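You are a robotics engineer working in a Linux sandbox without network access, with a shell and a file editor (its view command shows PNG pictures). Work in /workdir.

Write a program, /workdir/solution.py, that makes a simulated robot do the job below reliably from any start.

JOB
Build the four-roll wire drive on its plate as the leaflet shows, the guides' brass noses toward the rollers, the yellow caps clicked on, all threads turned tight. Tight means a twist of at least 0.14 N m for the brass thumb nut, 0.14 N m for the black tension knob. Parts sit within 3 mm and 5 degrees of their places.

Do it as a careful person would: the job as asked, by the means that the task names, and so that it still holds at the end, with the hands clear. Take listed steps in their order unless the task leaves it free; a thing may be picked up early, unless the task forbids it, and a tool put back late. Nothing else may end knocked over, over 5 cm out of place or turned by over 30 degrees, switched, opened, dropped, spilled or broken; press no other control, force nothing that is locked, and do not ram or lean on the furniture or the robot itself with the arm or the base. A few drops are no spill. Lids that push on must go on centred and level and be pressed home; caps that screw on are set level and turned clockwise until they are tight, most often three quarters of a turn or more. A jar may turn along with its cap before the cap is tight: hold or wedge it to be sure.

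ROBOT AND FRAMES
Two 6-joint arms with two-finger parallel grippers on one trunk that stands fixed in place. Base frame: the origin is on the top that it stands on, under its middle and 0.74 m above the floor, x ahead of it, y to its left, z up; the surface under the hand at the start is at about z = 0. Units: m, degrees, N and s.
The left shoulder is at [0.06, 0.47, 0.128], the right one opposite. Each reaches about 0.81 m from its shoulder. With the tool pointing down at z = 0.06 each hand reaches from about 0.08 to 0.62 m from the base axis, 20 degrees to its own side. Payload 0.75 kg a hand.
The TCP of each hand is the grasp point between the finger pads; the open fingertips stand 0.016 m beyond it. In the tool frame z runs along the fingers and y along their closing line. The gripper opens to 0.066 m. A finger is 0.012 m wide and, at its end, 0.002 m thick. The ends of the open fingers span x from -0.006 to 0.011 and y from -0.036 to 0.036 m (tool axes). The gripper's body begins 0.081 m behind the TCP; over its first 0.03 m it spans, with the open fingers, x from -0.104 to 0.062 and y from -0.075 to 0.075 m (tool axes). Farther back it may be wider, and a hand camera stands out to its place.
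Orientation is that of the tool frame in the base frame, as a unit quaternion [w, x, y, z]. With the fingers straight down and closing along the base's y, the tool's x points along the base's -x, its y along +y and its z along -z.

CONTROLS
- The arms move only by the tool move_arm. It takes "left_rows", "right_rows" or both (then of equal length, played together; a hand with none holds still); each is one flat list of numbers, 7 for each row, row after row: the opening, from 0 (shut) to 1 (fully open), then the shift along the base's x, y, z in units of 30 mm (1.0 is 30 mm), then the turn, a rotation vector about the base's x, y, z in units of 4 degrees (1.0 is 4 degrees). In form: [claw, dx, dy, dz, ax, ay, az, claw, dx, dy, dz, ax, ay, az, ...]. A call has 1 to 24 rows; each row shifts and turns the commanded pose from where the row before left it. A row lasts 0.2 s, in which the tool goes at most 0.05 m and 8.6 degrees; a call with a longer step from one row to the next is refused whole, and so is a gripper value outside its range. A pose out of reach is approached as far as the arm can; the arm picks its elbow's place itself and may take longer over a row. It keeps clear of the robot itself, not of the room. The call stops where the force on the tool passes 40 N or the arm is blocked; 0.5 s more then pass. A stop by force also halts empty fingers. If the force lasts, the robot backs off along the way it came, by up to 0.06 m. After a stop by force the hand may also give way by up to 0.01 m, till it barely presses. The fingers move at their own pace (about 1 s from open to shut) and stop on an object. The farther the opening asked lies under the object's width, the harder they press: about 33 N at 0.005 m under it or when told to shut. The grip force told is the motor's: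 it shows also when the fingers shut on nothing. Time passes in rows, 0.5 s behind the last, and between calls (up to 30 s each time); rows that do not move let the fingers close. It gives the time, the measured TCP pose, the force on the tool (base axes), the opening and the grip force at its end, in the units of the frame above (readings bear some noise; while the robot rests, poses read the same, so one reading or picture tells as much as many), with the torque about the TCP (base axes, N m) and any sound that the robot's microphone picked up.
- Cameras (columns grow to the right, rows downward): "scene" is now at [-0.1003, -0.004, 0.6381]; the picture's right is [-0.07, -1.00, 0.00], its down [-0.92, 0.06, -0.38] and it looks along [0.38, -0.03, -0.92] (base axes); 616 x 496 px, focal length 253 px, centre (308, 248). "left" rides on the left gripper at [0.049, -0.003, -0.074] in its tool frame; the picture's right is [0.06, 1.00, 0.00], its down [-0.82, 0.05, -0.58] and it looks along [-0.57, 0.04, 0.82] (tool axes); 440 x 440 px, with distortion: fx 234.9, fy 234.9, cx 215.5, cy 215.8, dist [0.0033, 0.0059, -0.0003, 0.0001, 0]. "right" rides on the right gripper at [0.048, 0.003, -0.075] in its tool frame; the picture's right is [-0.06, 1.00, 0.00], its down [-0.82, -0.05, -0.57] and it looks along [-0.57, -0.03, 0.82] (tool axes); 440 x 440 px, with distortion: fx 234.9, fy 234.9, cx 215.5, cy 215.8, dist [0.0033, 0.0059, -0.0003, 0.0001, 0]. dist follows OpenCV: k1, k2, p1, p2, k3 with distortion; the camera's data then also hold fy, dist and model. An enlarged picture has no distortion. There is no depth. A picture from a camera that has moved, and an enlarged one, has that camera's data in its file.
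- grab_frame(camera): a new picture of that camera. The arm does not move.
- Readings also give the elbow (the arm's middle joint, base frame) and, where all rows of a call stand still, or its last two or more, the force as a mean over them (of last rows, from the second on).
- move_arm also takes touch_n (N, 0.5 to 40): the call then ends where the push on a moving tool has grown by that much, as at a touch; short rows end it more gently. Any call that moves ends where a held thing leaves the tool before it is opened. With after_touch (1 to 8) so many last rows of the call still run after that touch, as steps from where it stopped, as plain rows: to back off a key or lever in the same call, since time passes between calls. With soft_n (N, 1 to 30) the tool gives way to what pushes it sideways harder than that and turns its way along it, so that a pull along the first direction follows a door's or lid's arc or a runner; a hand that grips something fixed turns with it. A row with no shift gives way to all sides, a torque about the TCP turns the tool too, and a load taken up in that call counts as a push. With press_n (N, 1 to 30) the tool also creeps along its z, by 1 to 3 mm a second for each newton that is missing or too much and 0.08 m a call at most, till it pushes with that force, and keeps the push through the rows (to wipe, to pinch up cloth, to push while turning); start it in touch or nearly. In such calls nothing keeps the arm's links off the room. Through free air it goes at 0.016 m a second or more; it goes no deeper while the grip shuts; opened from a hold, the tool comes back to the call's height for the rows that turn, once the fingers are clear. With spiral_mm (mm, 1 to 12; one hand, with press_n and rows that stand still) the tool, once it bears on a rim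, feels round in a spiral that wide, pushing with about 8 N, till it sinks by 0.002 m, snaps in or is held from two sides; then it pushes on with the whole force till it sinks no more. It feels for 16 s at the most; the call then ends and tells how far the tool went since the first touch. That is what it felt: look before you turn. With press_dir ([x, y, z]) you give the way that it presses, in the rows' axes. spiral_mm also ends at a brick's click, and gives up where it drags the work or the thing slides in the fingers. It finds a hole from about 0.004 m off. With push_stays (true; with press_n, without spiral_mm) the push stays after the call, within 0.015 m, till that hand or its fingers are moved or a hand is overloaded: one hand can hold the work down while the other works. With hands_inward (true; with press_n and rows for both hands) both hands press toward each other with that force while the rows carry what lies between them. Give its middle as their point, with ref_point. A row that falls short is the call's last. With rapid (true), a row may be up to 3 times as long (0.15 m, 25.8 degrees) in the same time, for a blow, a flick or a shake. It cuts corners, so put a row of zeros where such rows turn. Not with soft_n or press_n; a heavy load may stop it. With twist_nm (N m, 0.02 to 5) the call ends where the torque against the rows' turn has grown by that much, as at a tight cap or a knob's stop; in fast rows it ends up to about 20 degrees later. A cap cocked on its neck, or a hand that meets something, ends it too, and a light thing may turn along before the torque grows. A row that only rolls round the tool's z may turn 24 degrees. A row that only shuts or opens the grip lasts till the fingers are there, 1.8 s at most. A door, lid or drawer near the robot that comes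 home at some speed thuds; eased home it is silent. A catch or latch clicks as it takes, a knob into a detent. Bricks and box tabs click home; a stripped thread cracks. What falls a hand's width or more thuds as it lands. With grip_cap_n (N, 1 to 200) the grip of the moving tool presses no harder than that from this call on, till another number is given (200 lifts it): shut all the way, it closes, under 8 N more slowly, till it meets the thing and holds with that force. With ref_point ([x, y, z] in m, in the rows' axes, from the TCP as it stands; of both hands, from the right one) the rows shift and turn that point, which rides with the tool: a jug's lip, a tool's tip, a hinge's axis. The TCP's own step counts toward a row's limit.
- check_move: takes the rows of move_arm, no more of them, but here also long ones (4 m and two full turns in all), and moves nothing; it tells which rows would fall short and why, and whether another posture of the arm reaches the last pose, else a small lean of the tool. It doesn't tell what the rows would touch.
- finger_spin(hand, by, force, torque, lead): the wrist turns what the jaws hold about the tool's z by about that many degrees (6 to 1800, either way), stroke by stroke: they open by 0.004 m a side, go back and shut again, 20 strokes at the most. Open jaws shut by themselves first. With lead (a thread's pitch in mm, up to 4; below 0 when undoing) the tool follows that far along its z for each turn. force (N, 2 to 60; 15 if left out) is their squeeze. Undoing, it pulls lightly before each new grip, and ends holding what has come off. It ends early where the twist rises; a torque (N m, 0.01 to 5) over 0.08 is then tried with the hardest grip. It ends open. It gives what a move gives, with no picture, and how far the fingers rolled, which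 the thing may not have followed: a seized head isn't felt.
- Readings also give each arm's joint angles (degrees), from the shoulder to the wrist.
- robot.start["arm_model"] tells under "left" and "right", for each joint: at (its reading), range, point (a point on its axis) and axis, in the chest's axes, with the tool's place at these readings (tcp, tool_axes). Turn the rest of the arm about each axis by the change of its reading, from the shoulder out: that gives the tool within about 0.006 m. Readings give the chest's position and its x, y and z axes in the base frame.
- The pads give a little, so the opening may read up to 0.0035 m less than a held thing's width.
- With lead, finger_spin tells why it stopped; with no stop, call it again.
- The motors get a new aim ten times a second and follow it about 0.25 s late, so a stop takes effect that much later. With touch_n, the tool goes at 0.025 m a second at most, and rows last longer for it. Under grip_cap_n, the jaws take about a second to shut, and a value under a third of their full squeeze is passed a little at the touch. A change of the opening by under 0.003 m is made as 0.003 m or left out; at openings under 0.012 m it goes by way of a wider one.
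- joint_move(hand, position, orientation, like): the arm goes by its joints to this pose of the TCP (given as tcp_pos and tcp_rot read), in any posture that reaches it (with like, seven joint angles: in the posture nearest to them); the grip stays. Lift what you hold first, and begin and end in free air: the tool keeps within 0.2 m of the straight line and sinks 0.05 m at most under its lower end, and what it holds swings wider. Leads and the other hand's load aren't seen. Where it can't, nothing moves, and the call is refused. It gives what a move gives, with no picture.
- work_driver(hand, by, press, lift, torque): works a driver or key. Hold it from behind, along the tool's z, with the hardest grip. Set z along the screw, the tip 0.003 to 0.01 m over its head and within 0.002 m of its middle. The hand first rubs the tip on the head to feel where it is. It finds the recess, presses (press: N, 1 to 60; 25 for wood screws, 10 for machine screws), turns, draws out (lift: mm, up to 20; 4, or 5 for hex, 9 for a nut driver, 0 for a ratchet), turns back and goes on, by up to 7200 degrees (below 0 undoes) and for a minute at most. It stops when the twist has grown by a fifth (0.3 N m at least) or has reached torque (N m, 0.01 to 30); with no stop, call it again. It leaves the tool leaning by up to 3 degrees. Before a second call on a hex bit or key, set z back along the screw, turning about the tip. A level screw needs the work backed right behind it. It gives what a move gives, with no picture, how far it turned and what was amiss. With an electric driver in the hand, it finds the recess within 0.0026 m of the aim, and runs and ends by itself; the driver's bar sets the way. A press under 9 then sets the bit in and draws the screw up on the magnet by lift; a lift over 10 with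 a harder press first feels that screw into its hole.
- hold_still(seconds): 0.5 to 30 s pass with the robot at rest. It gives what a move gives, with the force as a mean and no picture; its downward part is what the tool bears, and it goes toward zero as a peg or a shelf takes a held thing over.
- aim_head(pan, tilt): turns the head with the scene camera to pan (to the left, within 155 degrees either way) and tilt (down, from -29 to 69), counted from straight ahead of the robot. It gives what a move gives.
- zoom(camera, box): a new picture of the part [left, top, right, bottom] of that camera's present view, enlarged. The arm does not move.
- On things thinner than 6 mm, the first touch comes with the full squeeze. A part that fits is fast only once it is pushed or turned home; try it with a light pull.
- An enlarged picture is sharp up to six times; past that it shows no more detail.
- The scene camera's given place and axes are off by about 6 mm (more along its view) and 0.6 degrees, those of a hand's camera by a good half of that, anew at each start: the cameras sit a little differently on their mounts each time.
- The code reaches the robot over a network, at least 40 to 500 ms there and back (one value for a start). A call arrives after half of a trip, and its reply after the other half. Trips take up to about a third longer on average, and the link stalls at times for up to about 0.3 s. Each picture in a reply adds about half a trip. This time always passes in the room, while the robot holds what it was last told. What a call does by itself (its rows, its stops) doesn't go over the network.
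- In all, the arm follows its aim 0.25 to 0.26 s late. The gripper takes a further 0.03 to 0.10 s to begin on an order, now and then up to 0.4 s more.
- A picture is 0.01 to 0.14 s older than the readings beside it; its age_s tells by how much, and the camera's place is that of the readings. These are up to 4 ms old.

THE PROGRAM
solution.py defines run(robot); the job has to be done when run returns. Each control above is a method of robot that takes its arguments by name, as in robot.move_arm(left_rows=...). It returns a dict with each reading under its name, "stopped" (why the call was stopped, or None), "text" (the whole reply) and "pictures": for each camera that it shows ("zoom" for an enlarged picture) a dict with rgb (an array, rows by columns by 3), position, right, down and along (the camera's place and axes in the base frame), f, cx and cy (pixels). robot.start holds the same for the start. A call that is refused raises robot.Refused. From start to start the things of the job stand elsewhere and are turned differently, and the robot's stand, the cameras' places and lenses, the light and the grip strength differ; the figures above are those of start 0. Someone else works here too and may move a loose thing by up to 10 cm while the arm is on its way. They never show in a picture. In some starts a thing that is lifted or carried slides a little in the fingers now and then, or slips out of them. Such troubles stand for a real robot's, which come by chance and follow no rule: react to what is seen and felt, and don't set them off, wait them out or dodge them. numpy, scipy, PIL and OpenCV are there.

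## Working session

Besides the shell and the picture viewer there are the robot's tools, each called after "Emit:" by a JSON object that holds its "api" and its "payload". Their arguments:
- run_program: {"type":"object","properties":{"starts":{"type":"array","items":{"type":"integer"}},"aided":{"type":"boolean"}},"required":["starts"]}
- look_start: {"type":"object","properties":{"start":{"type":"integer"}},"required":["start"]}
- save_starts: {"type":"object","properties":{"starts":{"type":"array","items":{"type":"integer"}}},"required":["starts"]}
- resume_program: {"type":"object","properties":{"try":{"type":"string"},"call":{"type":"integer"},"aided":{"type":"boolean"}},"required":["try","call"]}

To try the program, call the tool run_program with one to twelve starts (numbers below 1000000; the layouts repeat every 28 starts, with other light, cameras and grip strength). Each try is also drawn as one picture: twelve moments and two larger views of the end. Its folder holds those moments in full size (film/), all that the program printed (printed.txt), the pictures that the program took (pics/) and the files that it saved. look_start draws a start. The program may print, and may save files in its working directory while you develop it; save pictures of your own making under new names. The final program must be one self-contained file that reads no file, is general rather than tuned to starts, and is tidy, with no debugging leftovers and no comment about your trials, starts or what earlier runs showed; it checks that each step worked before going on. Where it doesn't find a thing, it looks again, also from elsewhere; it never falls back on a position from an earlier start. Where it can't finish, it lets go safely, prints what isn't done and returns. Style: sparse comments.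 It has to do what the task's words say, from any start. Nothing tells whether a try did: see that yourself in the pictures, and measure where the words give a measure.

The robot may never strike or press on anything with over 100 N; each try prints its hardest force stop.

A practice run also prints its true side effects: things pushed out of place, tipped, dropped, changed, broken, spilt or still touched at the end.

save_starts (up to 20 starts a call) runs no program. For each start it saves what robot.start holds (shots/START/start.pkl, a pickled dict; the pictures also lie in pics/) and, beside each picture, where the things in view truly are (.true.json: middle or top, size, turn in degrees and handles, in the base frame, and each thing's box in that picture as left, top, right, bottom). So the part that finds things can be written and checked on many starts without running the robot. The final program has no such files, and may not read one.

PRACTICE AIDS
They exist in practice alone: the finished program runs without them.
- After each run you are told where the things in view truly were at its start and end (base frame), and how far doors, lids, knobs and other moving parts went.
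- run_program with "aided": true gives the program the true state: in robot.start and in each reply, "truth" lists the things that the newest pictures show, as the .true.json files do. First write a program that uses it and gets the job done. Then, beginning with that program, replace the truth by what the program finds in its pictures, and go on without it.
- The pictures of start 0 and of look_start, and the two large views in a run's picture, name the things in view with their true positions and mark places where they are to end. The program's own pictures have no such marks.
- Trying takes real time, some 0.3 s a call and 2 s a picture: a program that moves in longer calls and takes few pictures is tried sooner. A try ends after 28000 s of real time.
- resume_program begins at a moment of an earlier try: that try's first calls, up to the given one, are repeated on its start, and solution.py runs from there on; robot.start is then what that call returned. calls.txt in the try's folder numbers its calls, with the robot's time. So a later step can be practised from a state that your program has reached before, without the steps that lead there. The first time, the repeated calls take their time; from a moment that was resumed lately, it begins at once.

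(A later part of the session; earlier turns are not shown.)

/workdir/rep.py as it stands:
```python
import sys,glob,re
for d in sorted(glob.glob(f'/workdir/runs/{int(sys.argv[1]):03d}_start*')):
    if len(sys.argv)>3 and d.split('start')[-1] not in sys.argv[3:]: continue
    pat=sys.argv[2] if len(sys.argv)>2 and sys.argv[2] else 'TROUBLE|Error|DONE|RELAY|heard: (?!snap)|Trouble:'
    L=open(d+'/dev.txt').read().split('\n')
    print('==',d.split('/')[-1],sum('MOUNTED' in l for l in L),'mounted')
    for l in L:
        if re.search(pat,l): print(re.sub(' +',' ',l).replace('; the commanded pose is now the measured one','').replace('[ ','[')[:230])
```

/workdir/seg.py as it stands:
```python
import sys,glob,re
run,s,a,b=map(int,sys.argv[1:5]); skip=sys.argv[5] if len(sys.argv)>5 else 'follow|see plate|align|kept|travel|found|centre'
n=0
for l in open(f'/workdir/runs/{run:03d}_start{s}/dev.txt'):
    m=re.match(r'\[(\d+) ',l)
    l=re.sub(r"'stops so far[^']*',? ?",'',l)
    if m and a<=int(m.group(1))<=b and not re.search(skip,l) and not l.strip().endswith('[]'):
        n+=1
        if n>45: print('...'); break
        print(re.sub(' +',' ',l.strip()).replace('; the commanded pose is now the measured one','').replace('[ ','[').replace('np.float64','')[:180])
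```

```bash
cd /workdir && ls && wc -l src/* && python rep.py 33 'TROUBLE|Error|UNSEEN|REFUSED' 46 | head -40 | cut -c1-220
```

```text
ba.py
cal4.pkl
cal9.pkl
cal9b.pkl
dev.txt
devsol.py
e1.py
e2.py
e3.py
e4.py
e5.py
e6.py
ed.py
exp
final.py
held.pkl
hyp.pkl
lib.py
lib0.py
lib030.py
lib031.py
mk.sh
parts_ba.py
pics
plate_ba.pkl
plate_ba.py
pushes.py
rep.py
runs
seg.py
shots
solution.py
src
src_016
src_017
src_019
src_022
src_029
src_032
start0
t1.py
t10.py
t11.py
t12.py
t13.py
t14.py
t15.py
t16.py
t17.py
t18.py
t19.py
t2.py
t20.py
t21.py
t22.py
t23.py
t24.py
t25.py
t26.py
t27.py
t28.py
t29.py
t3.py
t30.py
t31.py
t32.py
t4.py
t40.py
t41.py
t42.py
t43.py
t44.py
t45.py
t46.py
t47.py
t48.py
t49.py
t5.py
t50.py
t51.py
t52.py
t53.py
t54.py
t55.py
t56.py
t57.py
t58.py
t59.py
t6.py
t7.py
t8.py
t9.py
tile.py
tools.py
v
vt.py
   78 src/a_geo.py
  205 src/b_shapes.py
  171 src/c_fit.py
  293 src/d_arm.py
   54 src/e_calib.py
  205 src/e_detect.py
  112 src/e_grasp.py
  149 src/f_bench.py
  575 src/g_job.py
 1842 total
== 033_start46 4 mounted
[181 290] TROUBLE black hub gear (rear right) the left arm did not get there: stopped in row 7 (left hand): the held thing left the tool
[246 0] TROUBLE black hub gear (rear right) no black hub gear was found within reach
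[299 0] TROUBLE black hub gear (rear right) no black hub gear was found within reach
[352 0] TROUBLE black hub gear (rear right) no black hub gear was found within reach
[419 0] TROUBLE black hub gear (rear right) no black hub gear was found within reach
[472 0] TROUBLE black hub gear (rear right) no black hub gear was found within reach
[525 0] TROUBLE black hub gear (rear right) no black hub gear was found within reach
[578 0] TROUBLE black hub gear (rear right) no black hub gear was found within reach
[631 0] TROUBLE black hub gear (rear right) no black hub gear was found within reach
```

```bash
cd /workdir && cat src/g_job.py
```

```text
# ---------------------------------------------------------------- the job

CARRY_HEIGHT = 150.0
HOVER = 42.0
PICK_GAPS, RELEASE_GAPS = (8, 5, 3), (4.5, 2.5)
ATTEMPTS = 9
STROKE_END = 160.0
TIGHT = 0.14
WRIST_FRICTION = 0.07


class Load:
    """A part in the fingers, with its hold as the hand camera last saw it."""

    def __init__(self, arm, grasp):
        self.arm, self.grasp, self.kind, self.hold = arm, grasp, grasp.kind, grasp.hold
        self.solids = [(apply(inv(grasp.frame), corners), material) for corners, material in self.kind.fine]
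        self.phase, self.support = 0.0, None
        self.is_fast = False
        self.misses = 0

    @property
    def is_held(self):
        return self.arm.opening == 0 and -3.5 < self.arm.width - self.grasp.width < 1.5

    @property
    def in_camera(self):
        return inv(self.arm.mount) @ self.hold @ upright((0, 0, 0), self.phase)

    @property
    def foot(self):
        """The part's pose in the tool frame."""
        return self.hold @ inv(self.grasp.frame)

    @property
    def is_askew(self):
        slide = step_of(inv(self.grasp.hold) @ self.hold)
        return np.linalg.norm(slide[:3]) > 7 or abs(slide[4]) > (5 if self.kind in THREADED else 13) * DEG

    def look(self):
        view = self.arm.look()
        view.fingers.append((self.solids, self.in_camera))
        return view

    def measure(self):
        """Looks at how the part lies in the fingers; tells whether that has changed."""
        arm = self.arm
        if not self.is_held:
            raise Trouble(f"the {self.kind.name} is not in the fingers")
        if self.grasp.lean not in LEANS:
            return False
        middle = self.in_camera[:3, 3]
        view = arm.look(220 + middle[:2] / middle[2] * 235, 180)
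        scene = {"before" if self.kind in GEARS else "behind": view.fingers}
        as_before = Fit(view, self.solids, self.in_camera, [0.005] * 6, (2,), **scene).support if self.support else 0.0
        log('hold kept', as_before, self.support) #D
        if as_before > 0.85 * (self.support or 1):
            return False
        toothed = self.kind.period and not self.kind.is_guide
        phases = np.linspace(-0.5, 0.5, 7)[1:] * self.kind.period if toothed else [0]
        fits = []
        for pitch in (0, -6, 6, -13, 13, -22, 22):
            tipped = inv(arm.mount) @ self.hold @ pose(turn=rot([0, pitch * DEG, 0]))
            guesses = [pose(tipped[:3, 3] * farther) @ tipped @ upright((0, 0, 0), phase)
                       for phase in phases for farther in (-0.04, 0, 0.04)]
            T, _ = sweep(view, self.solids, guesses, 30, 2, **scene)
            fits.append(Fit(view, self.solids, T, [3, 3, 3, 0.5, 2, 3], (6, 4, 3, 2, 2), **scene))
            if fits[-1].support > 0.9 * (self.support or 0.65):
                break
        fit = max(fits, key=lambda fit: fit.support - 0.005 * tilt_of(inv(self.in_camera) @ fit.T))
        seen = arm.mount @ fit.T
        log('hold', len(fits), fit.support, fit.count, step_of(inv(self.grasp.hold) @ seen) / UNITS, 'width', arm.width) #D
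        if fit.support < as_before + 0.12:
            return False
        self.support = fit.support
        self.phase = 0.0 if self.kind.is_guide else yaw_of(inv(self.grasp.hold) @ seen)
        self.hold = seen @ upright((0, 0, 0), -self.phase)
        return True


class Job:
    def __init__(self, robot):
        self.robot, self.bench = robot, Bench(robot)
        self.arm, self.load = self.bench.arms[0], None
        self.tried, self.relayed, self.begun = Counter(), [], False

    # ---- moving about

    def travel(self, arm, goal):
        """Takes a hand up, across and down to a pose, with the other hand out of its way."""
        if arm is not self.arm:
            if not are_near(self.arm.tool, self.arm.park, 30, 30):
                self.travel(self.arm, self.arm.park)
            self.arm = arm
            arm.jump(arm.park)  # a stop of the other arm has reset this one's command too
        if np.hypot(*(arm.tool - goal)[:2, 3]) < 15 and np.linalg.norm(step_of(inv(goal) @ arm.tool)[3:]) < 15 * DEG:
            return arm.glide(goal)
        start, end = arm.aloft(arm.tool, CARRY_HEIGHT), arm.aloft(goal, CARRY_HEIGHT)
        obstacles, hand = self.bench.obstacles(), np.r_[HAND, finger_points(FULL_OPENING)[::9] + 15 * UP]
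        routes = []
        for limit in (800, 500, 440, 380, 320):
            route = [self.between(arm, start, end, share, limit) for share in (0.15, 0.5, 0.85)]
            knots = [arm.joints_for(T) for T in (start, *route, end)]
            passing = [arm.true_pose(a + (b - a) * share) for a, b in zip(knots, knots[1:]) for share in (0.3, 0.65, 1)]
            room = clearance(obstacles, np.array([apply(T, hand) for T in passing]), 15.0).min()
            routes.append((room + 3 * min(3, *map(arm.ease, passing)), route))
        log('travel', arm.side, [round(r[0], 1) for r in routes]) #D
        best = max(merit for merit, _ in routes)
        arm.glide(start, *next(route for merit, route in routes if merit > best - 1), end, goal)

    @staticmethod
    def between(arm, start, end, share, limit):
        a, b = arm.joints_for(start), arm.joints_for(end)
        T = arm.true_pose(a + (b - a) * share)
        direction, distance = arm.bearing(T[:3, 3])
        return pose(arm.out_at(direction, np.clip(distance, 225, limit), max(T[2, 3], CARRY_HEIGHT)), T[:3, :3])

    def let_go(self):
        arm, opening, self.load = self.arm, self.load.grasp.opening, None
        arm.grip(opening)
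        arm.glide(arm.aloft(raised(arm.tool, 30), 0), speed=12)

    # ---- planning

    def picks(self, part):
        bench = self.bench
        leans = LEANS + (RIGHTING_LEANS + EDGE_LEANS) * (part.kind in bench.upset)
        if part.stance.is_lying:
            leans = RIGHTING_LEANS + LAYING_LEANS
        return best_grasps(bench.arms, bench.obstacles(part), part.kind, part.pose, HOVER, PICK_GAPS, leans, (0, 25, -25))

    def mounts(self, seat):
        bench = self.bench
        return best_grasps(bench.arms, bench.obstacles(), seat.kind, bench.plate @ seat.pose, seat.top - seat.height + 10,
                           RELEASE_GAPS, (0,) if seat.kind in THREADED else LEANS)

    def relays(self, stances, ways_on):
        """For each arm and style of grasp, the best way to set a part down so that it can be taken anew for a way on."""
        best = {}
        for spot in self.bench.free_spots()[::2 if len(stances) > 2 else 1]:
            for part in (Part(stance, upright(spot, yaw)) for stance in stances for yaw in range(0, stance.period or 1, 45)):
                there = self.picks(part)
                onward = min((cost + ways_on[key][0] for key, (cost, _) in there.items() if key in ways_on), default=200)
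                onward += 6 * sum(part.distance(earlier.middle) < 40 for earlier in self.relayed)
                for key, (cost, grasp) in there.items():
                    if cost + onward < best.get(key, (np.inf,))[0]:
                        best[key] = cost + onward, grasp, part
        return best

    def ways_on(self, seat):
        """Ever longer ways for a part in the hand: onto its seat, by standing it down, by laying it down elsewhere."""
        ways = self.mounts(seat)
        yield ways
        for stances in ([seat.kind.standing], seat.kind.lying * (seat.kind in self.bench.upset)):
            ways = self.relays(stances, ways)
            yield ways

    def plan(self, seat):
        """The arm, the part and the grasp to begin with; None if no known part can be taken."""
        def bother(arm, tool):
            off = step_of(inv(raised(tool, HOVER)) @ arm.tool)
            camera_is_low = tool[2, 0] < -0.6
            return min(1.0, np.linalg.norm(off[:3]) / 50 + np.linalg.norm(off[3:])) + 2 * camera_is_low

        def picks():
            return [(cost + self.tried[key] + bother(key[0], grasp.tool(part.pose)) - 8 * min(part.score, 0.75), key, part, grasp)
                    for part in self.bench.parts if part.kind is seat.kind for key, (cost, grasp) in self.picks(part).items()]

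        options = picks()
        for onward in self.ways_on(seat) if options else ():
            while plans := [(cost + onward[key][0], key[0], *rest) for cost, key, *rest in options if key in onward]:
                _, arm, part, grasp = min(plans, key=lambda plan: plan[0])
                if arm.reaches(grasp.tool(part.pose)):
                    return arm, part, grasp
                options = picks()
        return None

    # ---- fetching

    def search(self, seat):
        """Looks ever more thoroughly for a part for the seat, and gives the plan for it."""
        bench = self.bench
        bench.upset.add(seat.kind)
        self.travel(self.arm, self.arm.park)
        bench.survey()
        for arm in bench.arms:
            arm.refused.clear()
        stations = [(arm, (x, -arm.hand * y, 190)) for y in (60, 260, 480) for x in (380, 200) for arm in bench.arms]
        for arm, place in stations:
            plan = self.plan(seat)
            if plan:
                return plan
            station = arm.aloft(tool_at(place, arm.bearing(place)[0], -15), 0)
            if arm.ease(station) > 0 and clearance(bench.obstacles(), apply(station, HAND)) > 20:
                self.travel(arm, station)
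                bench.take_in([arm.look()], 400)
        raise Trouble(f"no {seat.kind.name} was found within reach")

    def approach(self, seat):
        """Brings an open hand over a part for the seat, until the hand's own camera sees it there; gives the plan."""
        bench, in_sight = self.bench, []
        for _ in range(10):
            arm, part, grasp = self.plan(seat) or self.search(seat)
            log('plan', seat.name, arm.side, part.pose[:3, 3], 'pick', grasp.turn, grasp.lean, grasp.room, grasp.opening) #D
            hover = raised(grasp.tool(part.pose), HOVER)
            if part in in_sight and are_near(arm.tool, hover, 20, 20):
                return arm, part, grasp
            arm.opening = FULL_OPENING
            self.tried[arm, grasp.style] += 1
            self.travel(arm, hover)
            in_sight = bench.take_in([arm.look()], 230)
            if part in bench.parts:
                log('UNSEEN', part.kind.name, part.pose[:3, 3], part.score) #D
                bench.doubt(part)
            else:
                self.tried[arm, grasp.style] -= 1
        raise Trouble(f"the hand did not get over the {seat.kind.name}")

    def fetch(self, seat):
        bench = self.bench
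        arm, part, grasp = self.approach(seat)
        self.tried[arm, grasp.style] += 1
        hover = raised(grasp.tool(part.pose), HOVER)
        arm.opening = grasp.opening
        arm.glide(hover, raised(hover, 4 - HOVER), speed=14)
        view = arm.look()
        kind, solids, fixtures = part.kind, part.stance.seen(inv(view.pose) @ part.frame), bench.fixtures(view)
        T, _ = sweep(view, solids, [inv(view.pose) @ part.frame], 8, 2, before=fixtures)
        fit = Fit(view, solids, T, [1, 1, 1, 0.2, 0.2, 5], (5, 2.5, 2), before=fixtures, spacing=2.0)
        colours = Colours(view, fixtures)
        coloured = max(colours.share_coloured(part.stance, fit.T, material) for material in kind.colours)
        log('at part', fit.support, coloured, (view.pose @ fit.T)[:3, 3], (view.pose @ fit.T - part.frame)[:3, 3]) #D
        is_seen = fit.support > 0.25 and fit.support + coloured > 0.75
        if not is_seen and coloured < 0.35 and colours.share_shown(part.stance, inv(view.pose) @ part.frame) > 0.15:
            raise Trouble(f"the {kind.name} is not between the fingers")
        bench.parts.remove(part)
        self.close_on(grasp, view.pose @ fit.T @ part.stance.rest if is_seen else part.pose)
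        arm.glide(hover, speed=20)
        self.load.measure()

    def close_on(self, grasp, T):
        """Centres the open fingers on the part at pose T and shuts them; higher up again if they met a gear's rim."""
        arm, pads = self.arm, grasp.hold[:3, 3]
        for higher in (0, 3):
            for _ in range(6):
                miss = apply(raised(T, higher), grasp.frame[:3, 3]) - apply(arm.tool, pads)
                log('  centre', miss) #D
                if np.abs(miss).max() < 1.0:
                    break
                arm.inch(miss, pads)
            arm.grip(0)
            log('gripped', arm.width, arm.reply[arm.side + '_grip_force']) #D
            if higher or grasp.kind not in GEARS or arm.width < grasp.width + 8:
                break
            arm.grip(max(grasp.opening, arm.width + 6))
        self.load = Load(arm, grasp)
        if not self.load.is_held:
            raise Trouble(f"the fingers missed the {grasp.kind.name}")

    def set_down(self, seat):
        """Puts the load on a free spot of the table, to be taken anew."""
        arm, load, bench = self.arm, self.load, self.bench
        key = arm, load.grasp.style
        for _ in range(6):
            relay = next((ways[key] for ways in islice(self.ways_on(seat), 1, None) if key in ways), None)
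            if not relay:
                break
            _, load.grasp, part = relay
            log('RELAY', arm.side, part.middle, part.stance.is_lying, load.grasp.turn, load.grasp.lean) #D
            if not arm.reaches(load.grasp.tool(part.pose)):
                continue
            self.travel(arm, arm.aloft(raised(part.pose, HOVER) @ inv(load.foot), 0))
            bench.take_in([load.look()], 230)
            if all(other.distance(part.middle) > 45 for other in bench.parts):
                load.measure()
                arm.glide(raised(part.pose, 5) @ inv(load.foot), speed=14)
                arm.sink((arm.tool @ load.foot - part.pose)[2, 3] + 4, load.foot[:3, 3])
                bench.parts.append(part)
                self.relayed.append(part)
                return self.let_go()
        raise Trouble(f"there is no room to set the {load.kind.name} down")

    # ---- mounting

    def locate(self, seats=()):
        """The plate's pose as the working hand sees it."""
        view = (self.load or self.arm).look()
        fit = self.bench.see_plate(view, seats=seats)
        return view.pose @ fit.T if fit else self.bench.plate

    def foot_height(self, plate):
        return (inv(plate) @ self.arm.tool @ self.load.foot)[2, 3]

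    def hover_over(self, seat):
        """Brings the load over its peg, at the place from where the shoulder alone can lower it."""
        arm, load = self.arm, self.load
        for _ in range(3):
            entry = raised(self.bench.plate @ seat.pose, seat.entry - seat.height)
            tool = load.grasp.tool(entry) if seat.kind in THREADED else entry @ inv(load.foot)
            tool = pose(entry[:3, 3] - (tool @ load.foot)[:3, 3]) @ tool
            if load.is_askew or arm.ease(tool) < -2:
                load.misses += 2
                raise Trouble(f"the {seat.kind.name} has slid in the fingers")
            q = arm.joints_for(tool)
            q[1] += (seat.top - seat.entry + 10) / arm.jacobian(q, load.foot[:3, 3])[2, 1]
            self.travel(arm, arm.true_pose(q))
            before = load.hold
            if not load.measure() or tilt_of(inv(before) @ load.hold) < 2:
                return

    def line_up(self, seat):
        """Inches the load until it would sink right onto its peg; gives the plate's pose as last seen."""
        arm, load = self.arm, self.load
        point = load.foot[:3, 3]
        for attempt in range(11):
            plate = self.locate()
            foot = arm.tool @ load.foot
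            miss = apply(plate, (*seat.aim, seat.entry)) - foot[:3, 3]
            spare = -miss[2] - (seat.top - seat.entry)
            miss += miss[2] * arm.sinking(point)
            spin = wrap(yaw_of(plate @ seat.pose) - yaw_of(foot)) * seat.kind.is_guide
            log('  align', miss[:2], spare, spin) #D
            if np.hypot(*miss[:2]) < 0.5 + 0.01 * attempt ** 2 and spare < 9 and abs(spin) < 1.2:
                return plate
            arm.inch(miss + (0 if 2 < spare < 8 else spare - 5) * arm.sinking(point), point, spin, True)
        raise Trouble(f"the {seat.name} could not be lined up")

    def enter(self, seat):
        """Starts the load on its peg."""
        arm, load = self.arm, self.load
        self.hover_over(seat)
        plate = self.line_up(seat)
        point = load.foot[:3, 3]
        arm.sink(self.foot_height(plate) - seat.entry + 6, point)
        log('PUSH', seat.name, self.where(seat, plate), arm.force) #D
        for wiggle, reach in ((2, 3.5), (4, 2.0)):
            foot = inv(plate) @ arm.tool @ load.foot
            if foot[2, 3] > seat.entry - 2.5 and np.hypot(*foot[:2, 3] - seat.at) < reach:
                arm.press(2.5, point, wiggle)
                log('WIGGLE', wiggle, self.where(seat, plate), arm.force) #D
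        load.measure()
        plate = self.locate()
        foot = inv(plate) @ arm.tool @ load.foot
        depth = seat.entry - foot[2, 3]
        log('ENTERED', seat.entry, self.where(seat, plate), arm.force) #D
        if depth < 1.5 or np.hypot(*foot[:2, 3] - seat.at) > min(3.5, 2 + 0.3 * depth) or tilt_of(foot) > 8:
            raise Trouble(f"the {seat.name} did not go onto its peg")
        return plate

    def push_home(self, seat, plate):
        arm, load = self.arm, self.load
        arm.glide(plate @ seat.pose @ inv(load.foot), speed=6, free=False)
        for force, wiggle, slack in ((3, 0, 1.5), (4, 2, 1.5), (7, 4, 2.4)):
            arm.press(force, load.foot[:3, 3], wiggle)
            load.measure()
            plate = self.locate()
            log('PRESSED', force, seat.height, self.where(seat, plate), arm.force) #D
            if self.foot_height(plate) < seat.height + slack:
                return
        raise Trouble(f"the {seat.name} did not go home")

    @property
    def is_clicked(self):
        return self.bench.sounds[-1:] == ["snap"]

    def click(self, seat):
        """Presses on a cap with the shut fingertips until it is heard to snap in."""
        arm = self.arm
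        arm.grip(0)
        tips = np.array([2.5 - np.clip(arm.tool[2, 0] / DEG, -5, 5), 0, FINGERTIP])
        for _ in range(4):
            miss = apply(self.locate([seat]), (*seat.at, seat.height + CAP.height)) - apply(arm.tool, tips)
            aside = miss + miss[2] * arm.sinking(tips)
            log('  over cap', miss, aside) #D
            if np.hypot(*aside[:2]) < 1.5:
                break
            arm.inch(aside, tips)
        arm.sink(-miss[2], tips)
        for force in (16, 22, 27):
            arm.press(force, tips)
            log('CLICK', force, self.bench.sounds, apply(inv(self.bench.plate) @ arm.tool, tips)) #D
            if self.is_clicked:
                break
        arm.sink(-20, tips)
        arm.grip(FULL_OPENING)
        if not self.is_clicked:
            raise Trouble(f"the {seat.name} did not click on")

    def catch_thread(self, seat):
        """Gives the first turn under a light push, and tries it with a light pull."""
        arm, load = self.arm, self.load
        point = load.foot[:3, 3]
        arm.send([arm.inverse(raised(arm.aim, -4))])
        arm.roll_to(STROKE_END)
        arm.relax()
        low = arm.tool[2, 3]
        arm.sink(-6, point)
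        log('PULL', arm.tool[2, 3] - low, arm.force) #D
        if arm.tool[2, 3] > low + 3.5:
            raise Trouble(f"the {seat.name} did not catch its thread")
        load.is_fast = True
        arm.relax()

    def regrip(self, roll):
        """Opens the fingers, rolls the wrist back and takes the load again, a little lower."""
        arm = self.arm
        arm.grip(self.load.grasp.opening)
        drop = (arm.roll - roll) / 360
        stopped = arm.roll_to(roll)
        arm.send([arm.inverse(raised(arm.aim, -drop))])
        arm.grip(0)
        if stopped or not self.load.is_held:
            raise Trouble(f"the fingers lost the {self.load.kind.name}")

    def tighten(self, seat):
        """Runs a thread down stroke by stroke, until it takes the twist."""
        arm = self.arm
        for _ in range(14):
            self.regrip(-STROKE_END)
            stopped = arm.roll_to(STROKE_END, twist_nm=0.1)
            log('STROKE', arm.roll, arm.twist, self.where(seat, self.bench.plate), arm.force, arm.width) #D
            if stopped and self.takes_twist():
                return
        raise Trouble(f"the {seat.name} does not get tight")

    def takes_twist(self):
        """Turns on in small steps; tells whether the twist came to be well above the one asked for."""
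        self.regrip(-60)
        twists = []
        for roll in range(-57, -15, 3):
            self.arm.roll_to(roll)
            twists.append(self.arm.twist - WRIST_FRICTION)
            if len(twists) >= 3 and np.mean(twists[-3:]) > 1.6 * TIGHT:
                break
        log('TWISTS', np.array(twists), self.arm.force, self.arm.width) #D
        return np.mean(twists[-3:]) > 1.6 * TIGHT or np.mean(twists[-8:]) > 1.1 * TIGHT

    def inspect(self, seat):
        """The seat's pose as the working hand sees it; None if its part is not there."""
        view, kind = self.arm.look(), seat.kind
        plate = self.bench.see_plate(view, seats=[seat])
        T = (plate.T if plate else inv(view.pose) @ self.bench.plate) @ seat.pose
        if kind.is_guide:  # glare may wash out the colour of its flat top
            spread = [0.3, 0.3, 0.5, 0.1, 0.1, 1]
            evidence = Fit(view, kind.standing.seen(T), T, spread, (3, 2), before=view.fingers, spacing=2.0).support
        else:
            evidence = Colours(view, view.fingers).share_coloured(kind.standing, T, kind.material)
        log('INSPECT', seat.name, evidence) #D
        return view.pose @ T if evidence > 0.4 else None

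    def take_on_peg(self, seat):
        """Looks at a seat again and takes hold of the part on it; tells whether there was one."""
        mounts = self.mounts(seat)
        if not mounts:
            raise Trouble(f"no hand gets at the {seat.name}")
        (arm, _), (_, grasp) = min(mounts.items(), key=lambda item: item[1][0])
        arm.opening = grasp.opening
        self.travel(arm, arm.aloft(raised(grasp.tool(self.bench.plate @ seat.pose), seat.entry - seat.height + 25), 0))
        T = self.inspect(seat)
        if T is None:
            return False
        view = arm.look()
        guesses = [inv(view.pose) @ raised(T, height) for height in np.arange(0, seat.entry - seat.height + 2, 1.5)]
        T = view.pose @ sweep(view, seat.kind.plain, guesses, 2, 1, before=view.fingers)[0]
        arm.glide(raised(grasp.tool(T), 2), speed=10)
        self.close_on(grasp, self.locate([seat]) @ raised(seat.pose, (inv(self.bench.plate) @ T)[2, 3] - seat.height))
        self.load.is_fast = seat.kind in THREADED or self.is_clicked
        self.load.measure()
        return True

    def take_for(self, seat):
        """Gets a part into a hand in such a grasp that it can go onto the seat."""
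        for _ in range(4):
            if not self.load:
                self.fetch(seat)
            mount = self.mounts(seat).get((self.arm, self.load.grasp.style))
            if mount and not self.load.is_askew and self.load.misses < 2:
                self.load.grasp = mount[1]
                return
            self.set_down(seat)
        raise Trouble(f"no grasp suits the {seat.name}")

    def bring(self, seat):
        """Gets the seat's part onto its peg, from wherever an earlier attempt has left it; gives the plate's pose."""
        if self.begun and not self.load and self.take_on_peg(seat):
            return self.locate()
        self.take_for(seat)
        self.begun = True
        return self.enter(seat)

    def install(self, seat):
        plate = self.bring(seat)
        if seat.kind in THREADED:
            if not self.load.is_fast:
                self.catch_thread(seat)
            self.tighten(seat)
        elif seat.kind is not CAP:
            self.push_home(seat, plate)
        self.let_go()
        if self.inspect(seat) is None:
            raise Trouble(f"the {seat.name} did not stay in its place")
        if seat.kind is CAP:
            self.click(seat)
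        elif seat.kind in THREADED:
            self.arm.back_off(20)

    def recover(self):
        """Gets the hand clear after a trouble, keeping hold of a loose part, or looking where it has fallen."""
        arm, load = self.arm, self.load
        is_lost = load and not load.is_fast and not load.is_held
        if load and (is_lost or load.is_fast):
            self.load = None
            arm.grip(min(FULL_OPENING, max(load.grasp.opening, arm.width + 8)))
        elif load:
            load.misses += 1
        arm.back_off(np.clip(CARRY_HEIGHT - arm.tool[2, 3], 10, 50))
        if is_lost:
            self.bench.upset.add(load.kind)
            self.travel(arm, arm.park)
            self.bench.survey()

    def fill(self, seat):
        """Installs a seat's part, in as many attempts as that takes."""
        self.tried, self.relayed, self.begun = Counter(), [], False
        self.bench.sounds.clear()
        for arm in self.bench.arms:
            arm.refused.clear()
        for attempt in range(ATTEMPTS):
            try:
                if attempt:
                    self.recover()
                return self.install(seat)
            except (Trouble, self.robot.Refused) as trouble:
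                log('TROUBLE', seat.name, trouble) #D
                if attempt == ATTEMPTS - 1:
                    raise

    def build(self):
        self.bench.set_up()
        for seat in SEATS:
            self.fill(seat)
            self.bench.mounted.append(seat)
            log('MOUNTED', seat.name) #D
        self.travel(self.arm, self.arm.park)

    def give_up(self, seat):
        """Sets down what is in the hand and takes both hands clear."""
        for _ in range(3):
            with suppress(Trouble, self.robot.Refused):
                self.recover()
                if self.load:
                    self.set_down(seat)
                    self.arm.back_off(50)
                for arm in self.bench.arms:
                    arm.jump(arm.aloft(arm.tool, CARRY_HEIGHT))
                    arm.jump(arm.park)
                return

    def where(self, seat, plate): #D
        return step_of(inv(plate @ upright((*seat.at, 0), yaw_of(seat.pose))) @ self.arm.tool @ self.load.foot) / UNITS #D


def run(robot):
    robot = Proxy(robot) #D
    job = Job(robot)
    try:
        job.build()
        print("The wire drive is built.")
        log('DONE') #D
    except Exception as trouble:
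        log(traceback.format_exc()) #D
        open_seats = [seat for seat in SEATS if seat not in job.bench.mounted]
        print(f"Stopped: {trouble}. Not done: {', '.join(seat.name for seat in open_seats) or 'nothing'}.")
        job.give_up(open_seats[0] if open_seats else None)
    finally: dump() #D
```

```bash
cd /workdir && python seg.py 33 46 165 300 | cut -c1-200 | head -70; ls runs | tail -15; ls runs/033_start46 runs/033_start46/pics | head -40
```

```text
[168 0] hold 7 0.66 323 [1.12 0.03 -1. 0.34 -0.36 -1.1 ] width 21.1
[169 0] PRESSED 3 2 [0.48 -0.17 1.64 0.05 -0.1 0.2 ] [-1.4 1.3 -0.5]
[172 0] INSPECT black hub gear (rear left) 0.95
[172 0] MOUNTED black hub gear (rear left)
[172 0] plan black hub gear (rear right) left [368.31 90.01 -0. ] pick 0 0 7.5 32.0
[174 0] bore 1.0 180.18
[174 0] bore 1.0 180.16
[174 0] plan black hub gear (rear right) left [368.13 91.29 0.01] pick 0 0 7.5 32.0
[176 0] at part 0.69 0.99 [368.56 91.3 1.17] [0.43 0.01 1.16]
[180 288] gripped 21.1 33.2
[181 290] TEXT move_arm ['stopped in row 7 (left hand): the held thing left the tool']
[181 290] TROUBLE black hub gear (rear right) the left arm did not get there: stopped in row 7 (left hand): the held thing left the tool
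[188 0] bore 0.99 826.51
[188 0] bore 0.99 826.49
[188 0] bore 1.01 684.06
[188 0] bore 0.99 775.18
[188 0] bore 0.99 826.43
[188 0] bore 0.99 826.41
[188 0] bore 0.99 775.21
[188 0] bore 1.08 684.03
[188 0] bore 0.98 775.14
[188 0] bore 0.98 775.2
[192 0] bore 0.99 826.51
[192 0] bore 0.99 826.49
[192 0] bore 1.0 684.07
[192 0] bore 1.0 775.19
[192 0] bore 0.99 826.44
[192 0] bore 1.0 775.16
[192 0] bore 0.99 826.4
[192 0] bore 1.05 684.03
[192 0] bore 0.99 775.14
[192 0] bore 0.99 775.15
[194 0] bore 0.99 263.65
[194 0] bore 0.99 263.65
[194 0] plan black hub gear (rear right) left [557.04 213.89 21.83] pick 90 180 12.0 52.0
[200 0] bore 0.98 826.53
[200 0] bore 0.98 826.53
[200 0] bore 1.0 684.06
[200 0] bore 0.99 775.21
[200 0] bore 0.99 826.45
[200 0] bore 0.99 826.45
[200 0] bore 0.99 775.22
[200 0] bore 1.05 684.02
[200 0] bore 0.99 775.22
[200 0] bore 0.99 775.18
...
032_start33
032_start34
032_start43
033_start35
033_start36
033_start37
033_start38
033_start39
033_start40
033_start41
033_start42
033_start44
033_start45
033_start46
033_start47
runs/033_start46:
calls.txt
dev.txt
film
film.png
log.pkl
pics
printed.txt
solution.py

runs/033_start46/pics:
000_left.json
000_left.png
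000_right.json
000_right.png
000_scene.json
000_scene.png
005_zoom.json
005_zoom.png
006_zoom.json
006_zoom.png
009_zoom.json
009_zoom.png
011_zoom.json
011_zoom.png
014_zoom.json
014_zoom.png
016_zoom.json
016_zoom.png
020_zoom.json
020_zoom.png
023_zoom.json
023_zoom.png
026_zoom.json
026_zoom.png
028_zoom.json
028_zoom.png
031_zoom.json
031_zoom.png
032_zoom.json
```

```bash
cd /workdir && cat src/f_bench.py src/e_grasp.py
```

```text
# ---------------------------------------------------------------- the bench

class Bench:
    """What is known of the plate, the loose parts and the leaflet, and the looking that keeps it up to date."""

    def __init__(self, robot):
        self.robot, self.sounds = robot, []
        self.arms = [Arm(robot, side, self.sounds) for side in ("left", "right")]
        self.lens = View(robot.start["pictures"]["scene"])
        self.parts, self.maybe_lying, self.mounted, self.upset = [], [], [], set()
        self.stands = [lathe("mixed", (52, 0), (45, 60), sides=12)]
        self.stands += [lathe("mixed", *profile, at=arm.shoulder[:2], sides=12)
                        for arm in self.arms for profile in (((106, 0), (106, 22)), ((65, 0), (65, 160)))]
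        self.stands += [block("mixed", (x - 200, x - 60), (y - 56, y + 56), (0, 70)) for x, y, _ in
                        (arm.shoulder for arm in self.arms)]
        self.calibration = self.leaflet = None
        self.head_error = np.eye(4)

    @property
    def plate(self):
        return self.calibration.plate

    def overlook(self, middle, width):
        """A picture from the scene camera; middle and width are in focal lengths from its axis."""
        half = self.lens.size / self.lens.size[0] * min(width * self.lens.f, self.lens.size[0]) / 2
        middle = np.clip(self.lens.centre + np.array(middle) * self.lens.f, half, self.lens.size - half)
        box = np.round(np.r_[middle - half, middle + half]).astype(int).tolist()
        view = View(self.robot.zoom(camera="scene", box=box)["pictures"]["zoom"])
        view.pose = view.reported @ self.head_error
        view.fingers = [(fingers(arm.width), inv(view.pose) @ arm.tool) for arm in self.arms]
        return view

    def fixtures(self, view):
        """Everything known that is not a loose part and may cover the table in a view."""
        base = inv(view.pose)
        return [(self.stands, base), (LEAFLET, base @ self.leaflet), *view.fingers,
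                ([(corners, "mixed") for corners, _ in plate_solids(UP, self.mounted)], base @ self.plate)]

    def obstacles(self, but=None):
        """What the hands must keep clear of, but for one loose part."""
        pole = [lathe("mixed", (31, 0), (31, 102), sides=12), lathe("mixed", (28, 0), (28, 700), at=(-10, 0), sides=12)]
        bodies = [(self.stands + pole, np.eye(4)), ([BEHIND_LEAFLET], self.leaflet),
                  (plate_solids(UP), self.plate), *((seat.kind.plain, self.plate @ seat.pose) for seat in self.mounted),
                  *((part.stance.solids, part.frame) for part in self.parts if part is not but)]
        return [Obstacle(corners, T) for solids, T in bodies for corners, _ in solids]

    def free_spots(self):
        """Roomy places on the table, those between the two arms first."""
        grid = np.array([(x, y, 0) for x in range(90, 480, 15) for y in range(-330, 331, 15)], float)
        room = clearance(self.obstacles(), grid[:, None], 60.0)
        farther = np.max([np.hypot(*(grid - arm.shoulder)[:, :2].T) for arm in self.arms], axis=0)
        spots = []
        for k in np.argsort(farther - 3 * room):
            if len(spots) < 12 and room[k] > 36 and all(np.linalg.norm(grid[k] - spot) > 50 for spot in spots):
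                spots.append(grid[k])
        return spots

    def take_in(self, views, farthest=np.inf):
        """Brings the list of loose parts up to date with what these views show."""
        kinds = [kind for kind in KINDS if any(seat.kind is kind and seat not in self.mounted for seat in SEATS)]
        stances = [stance for kind in kinds for stance in [kind.standing] + kind.lying * (kind in self.upset)]
        solid = [Obstacle(plate_solids(UP)[0][0], self.plate), Obstacle(BEHIND_LEAFLET[0], self.leaflet),
                 *(Obstacle(corners, np.eye(4)) for corners, _ in self.stands)]
        found = []
        for view in views:
            fixtures = self.fixtures(view)
            colours = Colours(view, fixtures)
            places = [(stance, place) for stance in stances for place in likely_places(colours, stance)]
            places += [(stance, part.middle) for stance in stances for part in self.parts if part.kind is stance.kind]
            found += filter(None, (find_part(colours, fixtures, stance, place, farthest) for stance, place in places))
            self.parts = [part for part in self.parts if not colours.rules_out(part)]
        found = [part for part in found if clearance(solid, part.frame[None, :3, 3]) > part.kind.grip_width / 2 - 3]
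        found, self.maybe_lying = distinct(found, self.parts, self.maybe_lying), [new for new in found if new.stance.is_lying]
        found = [new for new in found if new.score > LEAST_SCORE or any(map(new.confirms, self.parts))]
        found = [new for new in found if all(new.overrides(part) for part in self.parts if part.distance(new.middle) <= 22)]
        self.parts = found + [part for part in self.parts if all(part.distance(new.middle) > 22 for new in found)]
        for p in found: log('   found', p.kind.name, 'LYING' * p.stance.is_lying, p.frame[:3, 3], round(yaw_of(p.frame)), p.score, np.array(p.dbg)) #D
        return found

    def doubt(self, part):
        part.score -= 0.15
        if part.score < LEAST_SCORE:
            self.parts.remove(part)

    def survey(self):
        self.take_in([self.overlook((aside, 0.08), 1.12) for aside in (-0.52, 0, 0.52)])

    def set_up(self):
        """Finds the plate, calibrates both arms and the scene camera on it, and finds the parts."""
        for arm in self.arms:
            arm.jump(arm.park)
        view, fit = self.find_plate()
        for arm in self.arms:
            self.calibrate(arm)
            arm.glide(arm.park)
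        self.head_error = inv(view.reported) @ self.plate @ inv(fit.T)
        self.survey()

    def find_plate(self):
        for pan, tilt in ((0, 60), (0, 52), (15, 60), (-15, 60)):
            self.robot.aim_head(pan=pan, tilt=tilt)
            wide = self.overlook((0, 0.08), 1.12)
            T = inv(wide.reported) @ spot_plate(wide)
            close = self.overlook(T[:2, 3] / T[2, 3], 300 / T[2, 3])
            fit = Fit(close, plate_solids(inv(T)[:3, 3]), T, [6, 6, 8, 0.6, 0.6, 3], (16, 10, 6, 3, 2))
            log('plate', fit.support, fit.count, step_of(close.reported @ fit.T) / UNITS) #D
            if fit.support > 0.6 and fit.count > 150:
                seen = close.reported @ fit.T
                self.leaflet = spot_leaflet(wide, seen)
                self.calibration = Calibration(self.arms, upright((*seen[:2, 3], PLATE_HEIGHT), yaw_of(seen)))
                return close, fit
        raise Trouble("the plate was not found")

    def see_plate(self, view, rough=False, seats=()):
        """Fits the plate in a hand camera's picture; None if too little of it shows."""
        T = inv(view.pose) @ self.plate
        solids, before = plate_solids(inv(T)[:3, 3], [*self.mounted, *seats]), view.fingers
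        if rough:
            guesses = [T @ upright((0, 0, dz), yaw) for dz in (-14, 0, 14) for yaw in range(-9, 10, 3)]
            T, _ = sweep(view, solids, guesses, view.f * 0.22, 3, before=before)
            fit = Fit(view, solids, T, [10, 10, 10, 5, 5, 5], (10, 8, 6, 4, 2.5, 2), before=before)
        else:
            fit = Fit(view, solids, T, [0.7, 0.7, 0.4, 0.2, 0.2, 0.2], (8, 5, 3, 2), before=before)
        log('see plate', fit.support, fit.count, step_of(inv(self.plate) @ view.pose @ fit.T) / UNITS) #D
        return fit if fit.support > 0.65 and fit.count > (60 if rough else 28) else None

    def calibrate(self, arm):
        """Looks at the fingers, then at the plate from several sides."""
        direction, distance = arm.bearing(self.plate[:3, 3])
        far = min(distance, 525)
        stations = [(0, far, 140, 0, 0), (7, far, 150, -60, 0), (0, distance - 190, 130, 0, 20),
                    (-7, far, 150, 60, 0), (0, far - 60, 170, 25, 0), (0, far - 60, 150, -25, 10)]
        fingers_seen = plate_seen = 0
        for aside, out, height, heading, lean in stations:
            arm.glide(tool_at(arm.out_at(direction + aside, out, height), direction + heading, lean))
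            view = arm.look()
            if fingers_seen < 2:
                fingers_seen += self.calibration.see_fingers(arm, view)
            fit = self.see_plate(view, rough=True)
            if fit:
                plate_seen += 1
                self.calibration.of_plate.append(Sighting(arm, view, fit))
                self.calibration.solve()
                log('calib', self.calibration.x) #D
            if plate_seen >= 4 and fingers_seen:
                return
        raise Trouble(f"the {arm.side} hand camera could not be calibrated")


# ---------------------------------------------------------------- grasps and the room they need

LEANS = (0, 10, -10, 20, -20, 30, -30)
RIGHTING_LEANS, LAYING_LEANS = (-45, 47, 50), (-70, 70, -90, 90, -110, 110, -130, -133, 135, 180)
EDGE_LEANS = (-35, -25, -15, -2, 2, 15, 25, 35)  # these take a part out of a tight spot with the fingers' edges
FEET = {DRIVE_GEAR: (42.0, 4.7), HUB_GEAR: (36.0, 4.7), NUT: (27.0, 3), KNOB: (19.5, 6)}  # width and height
PAD_DEPTH = 12.0


class Obstacle:
    """The upright box or cylinder round a solid, reaching down without end."""

    def __init__(self, corners, T):
        low, high = corners.min(0), corners.max(0)
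        middle, half = (low + high)[:2] / 2, (high - low)[:2] / 2
        is_round = np.linalg.norm(corners[:, :2] - middle, axis=1).max() < 1.05 * half.min()
        self.radius = half.min() if is_round else 0.0
        self.half = half - self.radius
        self.to_own = inv(T @ pose((*middle, high[2])))

    def distance(self, points):
        p = apply(self.to_own, points)
        beyond = np.abs(p[..., :2]) - self.half
        side = np.linalg.norm(np.maximum(beyond, 0), axis=-1) + np.minimum(beyond.max(-1), 0) - self.radius
        return np.hypot(np.maximum(side, 0), np.maximum(p[..., 2], 0)) + np.minimum(np.maximum(side, p[..., 2]), 0)


def clearance(obstacles, points, enough=30.0):
    """The least distance of each set of points (the last two axes) from the obstacles."""
    flat = points.reshape(-1, 3)
    least = np.full(len(flat), enough)
    for obstacle in obstacles:
        near = np.abs(flat @ obstacle.to_own[0, :3] + obstacle.to_own[0, 3]) < obstacle.half[0] + obstacle.radius + enough
        if near.any():
            least[near] = np.minimum(least[near], obstacle.distance(flat[near]))
    return least.reshape(points.shape[:-1]).min(-1)


def finger_points(opening):
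    """Points along the fingers' edges, most closely toward their tips."""
    (lower, _), _, (upper, _), _ = fingers(opening)
    rim = np.r_[np.eye(4), [[0, 0.5, 0, 0.5]]]
    shares = np.r_[0:0.5:0.06, 0.6:1.01:0.2][:, None, None]
    points = np.r_[(rim @ (lower[:4] * (1 - shares) + lower[4:] * shares)).reshape(-1, 3), upper]
    return np.r_[points, points * [1, -1, 1]]


class Grasp:
    """A way to hold a part: the hand turned about the part's axis and leaning about its closing line.

    With a skew the hand comes down askew to a guide, which the fingers turn straight as they shut.
    """

    def __init__(self, kind, turn, lean, skew, edge):
        self.kind, self.turn, self.lean, self.skew = kind, turn, lean, skew
        lengthwise = kind.is_guide and turn % 180 != 0
        self.width, pads = 23.0 if lengthwise else kind.grip_width, (0, 0, kind.grip_height + FINGERTIP - PAD_DEPTH)
        if lengthwise and abs(lean) < 60:  # above the noses
            pads = (-3.5 * np.sign(lean) * (lean in RIGHTING_LEANS), 0, 30)
        elif lengthwise or abs(lean) > (60 if kind in GEARS else 120):  # by the foot
            self.width, height = FEET.get(kind, (self.width, 6))
            pads = (0, 0, height)
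        elif abs(lean) < 60:  # the lower corners of the fingertips keep their height
            pads += min(abs(lean) / 13, 1.8) * UP
        self.span = self.width + 0.4 * abs(skew)
        self.frame = upright((0, 0, 0), turn) @ pose(pads)
        across = 0 if kind in THREADED else 2.5
        if edge:
            across = 3 + edge * (9 if kind.is_guide and not lengthwise else 4)
        self.hold = pose((across, 0, PAD_DEPTH)) @ inv(tool_at((0, 0, 0), 0, lean))
        self.style = (lean, edge, turn % kind.period if kind.is_guide else 0)
        self.awkwardness = min(5, (lean / 20) ** 2) + 4 * lengthwise + abs(skew) / 4 + 4 * abs(edge)
        self.opening = FULL_OPENING

    def tool(self, T):
        """The tool's pose for the part at pose T."""
        return T @ upright((0, 0, 0), self.skew) @ self.frame @ inv(self.hold)


def best_grasps(arms, obstacles, kind, T, lift, gaps, leans=LEANS, skews=(0,)):
    """For each arm and style of grasp, the cost and the best grasp that is free from a pose to so far above it."""
    turns = [(turn, skew) for turn in range(0, 360, 90 if kind.is_guide else 15) for skew in skews
             if not skew or kind.is_guide and turn % 180 == 0]
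    grasps = [Grasp(kind, turn, lean, skew, edge) for lean in leans for turn, skew in turns
              for edge in ((-1, 1) if lean in EDGE_LEANS else (0,)) if not (skew and edge)]
    grasps = [grasp for grasp in grasps if abs(grasp.tool(T)[2, 1]) < 0.1 and grasp.tool(T)[2, 2] < -0.55]
    if not grasps:
        return {}
    tools = np.array([grasp.tool(T) for grasp in grasps])
    close = [obstacle for obstacle in obstacles if obstacle.distance(T[:3, 3]) < 130]
    hands = np.array([apply(tool, HAND) for tool in tools])
    body_room = np.minimum(clearance(obstacles, hands), hands[..., 2].min(1) + 4)
    finger_room = np.array([clearance(close, np.array([apply(tool, finger_points(grasp.span + 2 * gap))
                                                       for grasp, tool in zip(grasps, tools)])) for gap in gaps])
    margins = np.minimum(finger_room, 1.5 * np.array(gaps)[:, None])
    best = {}
    for grasp, tool, room, margin in zip(grasps, tools, body_room, margins.T):
        grasp.opening = grasp.span + 2 * gaps[margin.argmax()]
        grasp.room = margin.max()
        if room < 10 or grasp.room < 1.5:
            continue
        for arm in arms:
            ease = min(arm.ease(tool), arm.ease(raised(tool, lift)))
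            if ease < 0:
                continue
            twist = wrap(yaw_of(tool) + 180 - arm.bearing(T[:3, 3])[0])
            cost = grasp.awkwardness + 12 / grasp.room + 20 / room + 12 / (ease + 4) + (twist / 120) ** 2
            if cost < best.get((arm, grasp.style), (np.inf,))[0]:
                best[arm, grasp.style] = cost, grasp
    return best
```

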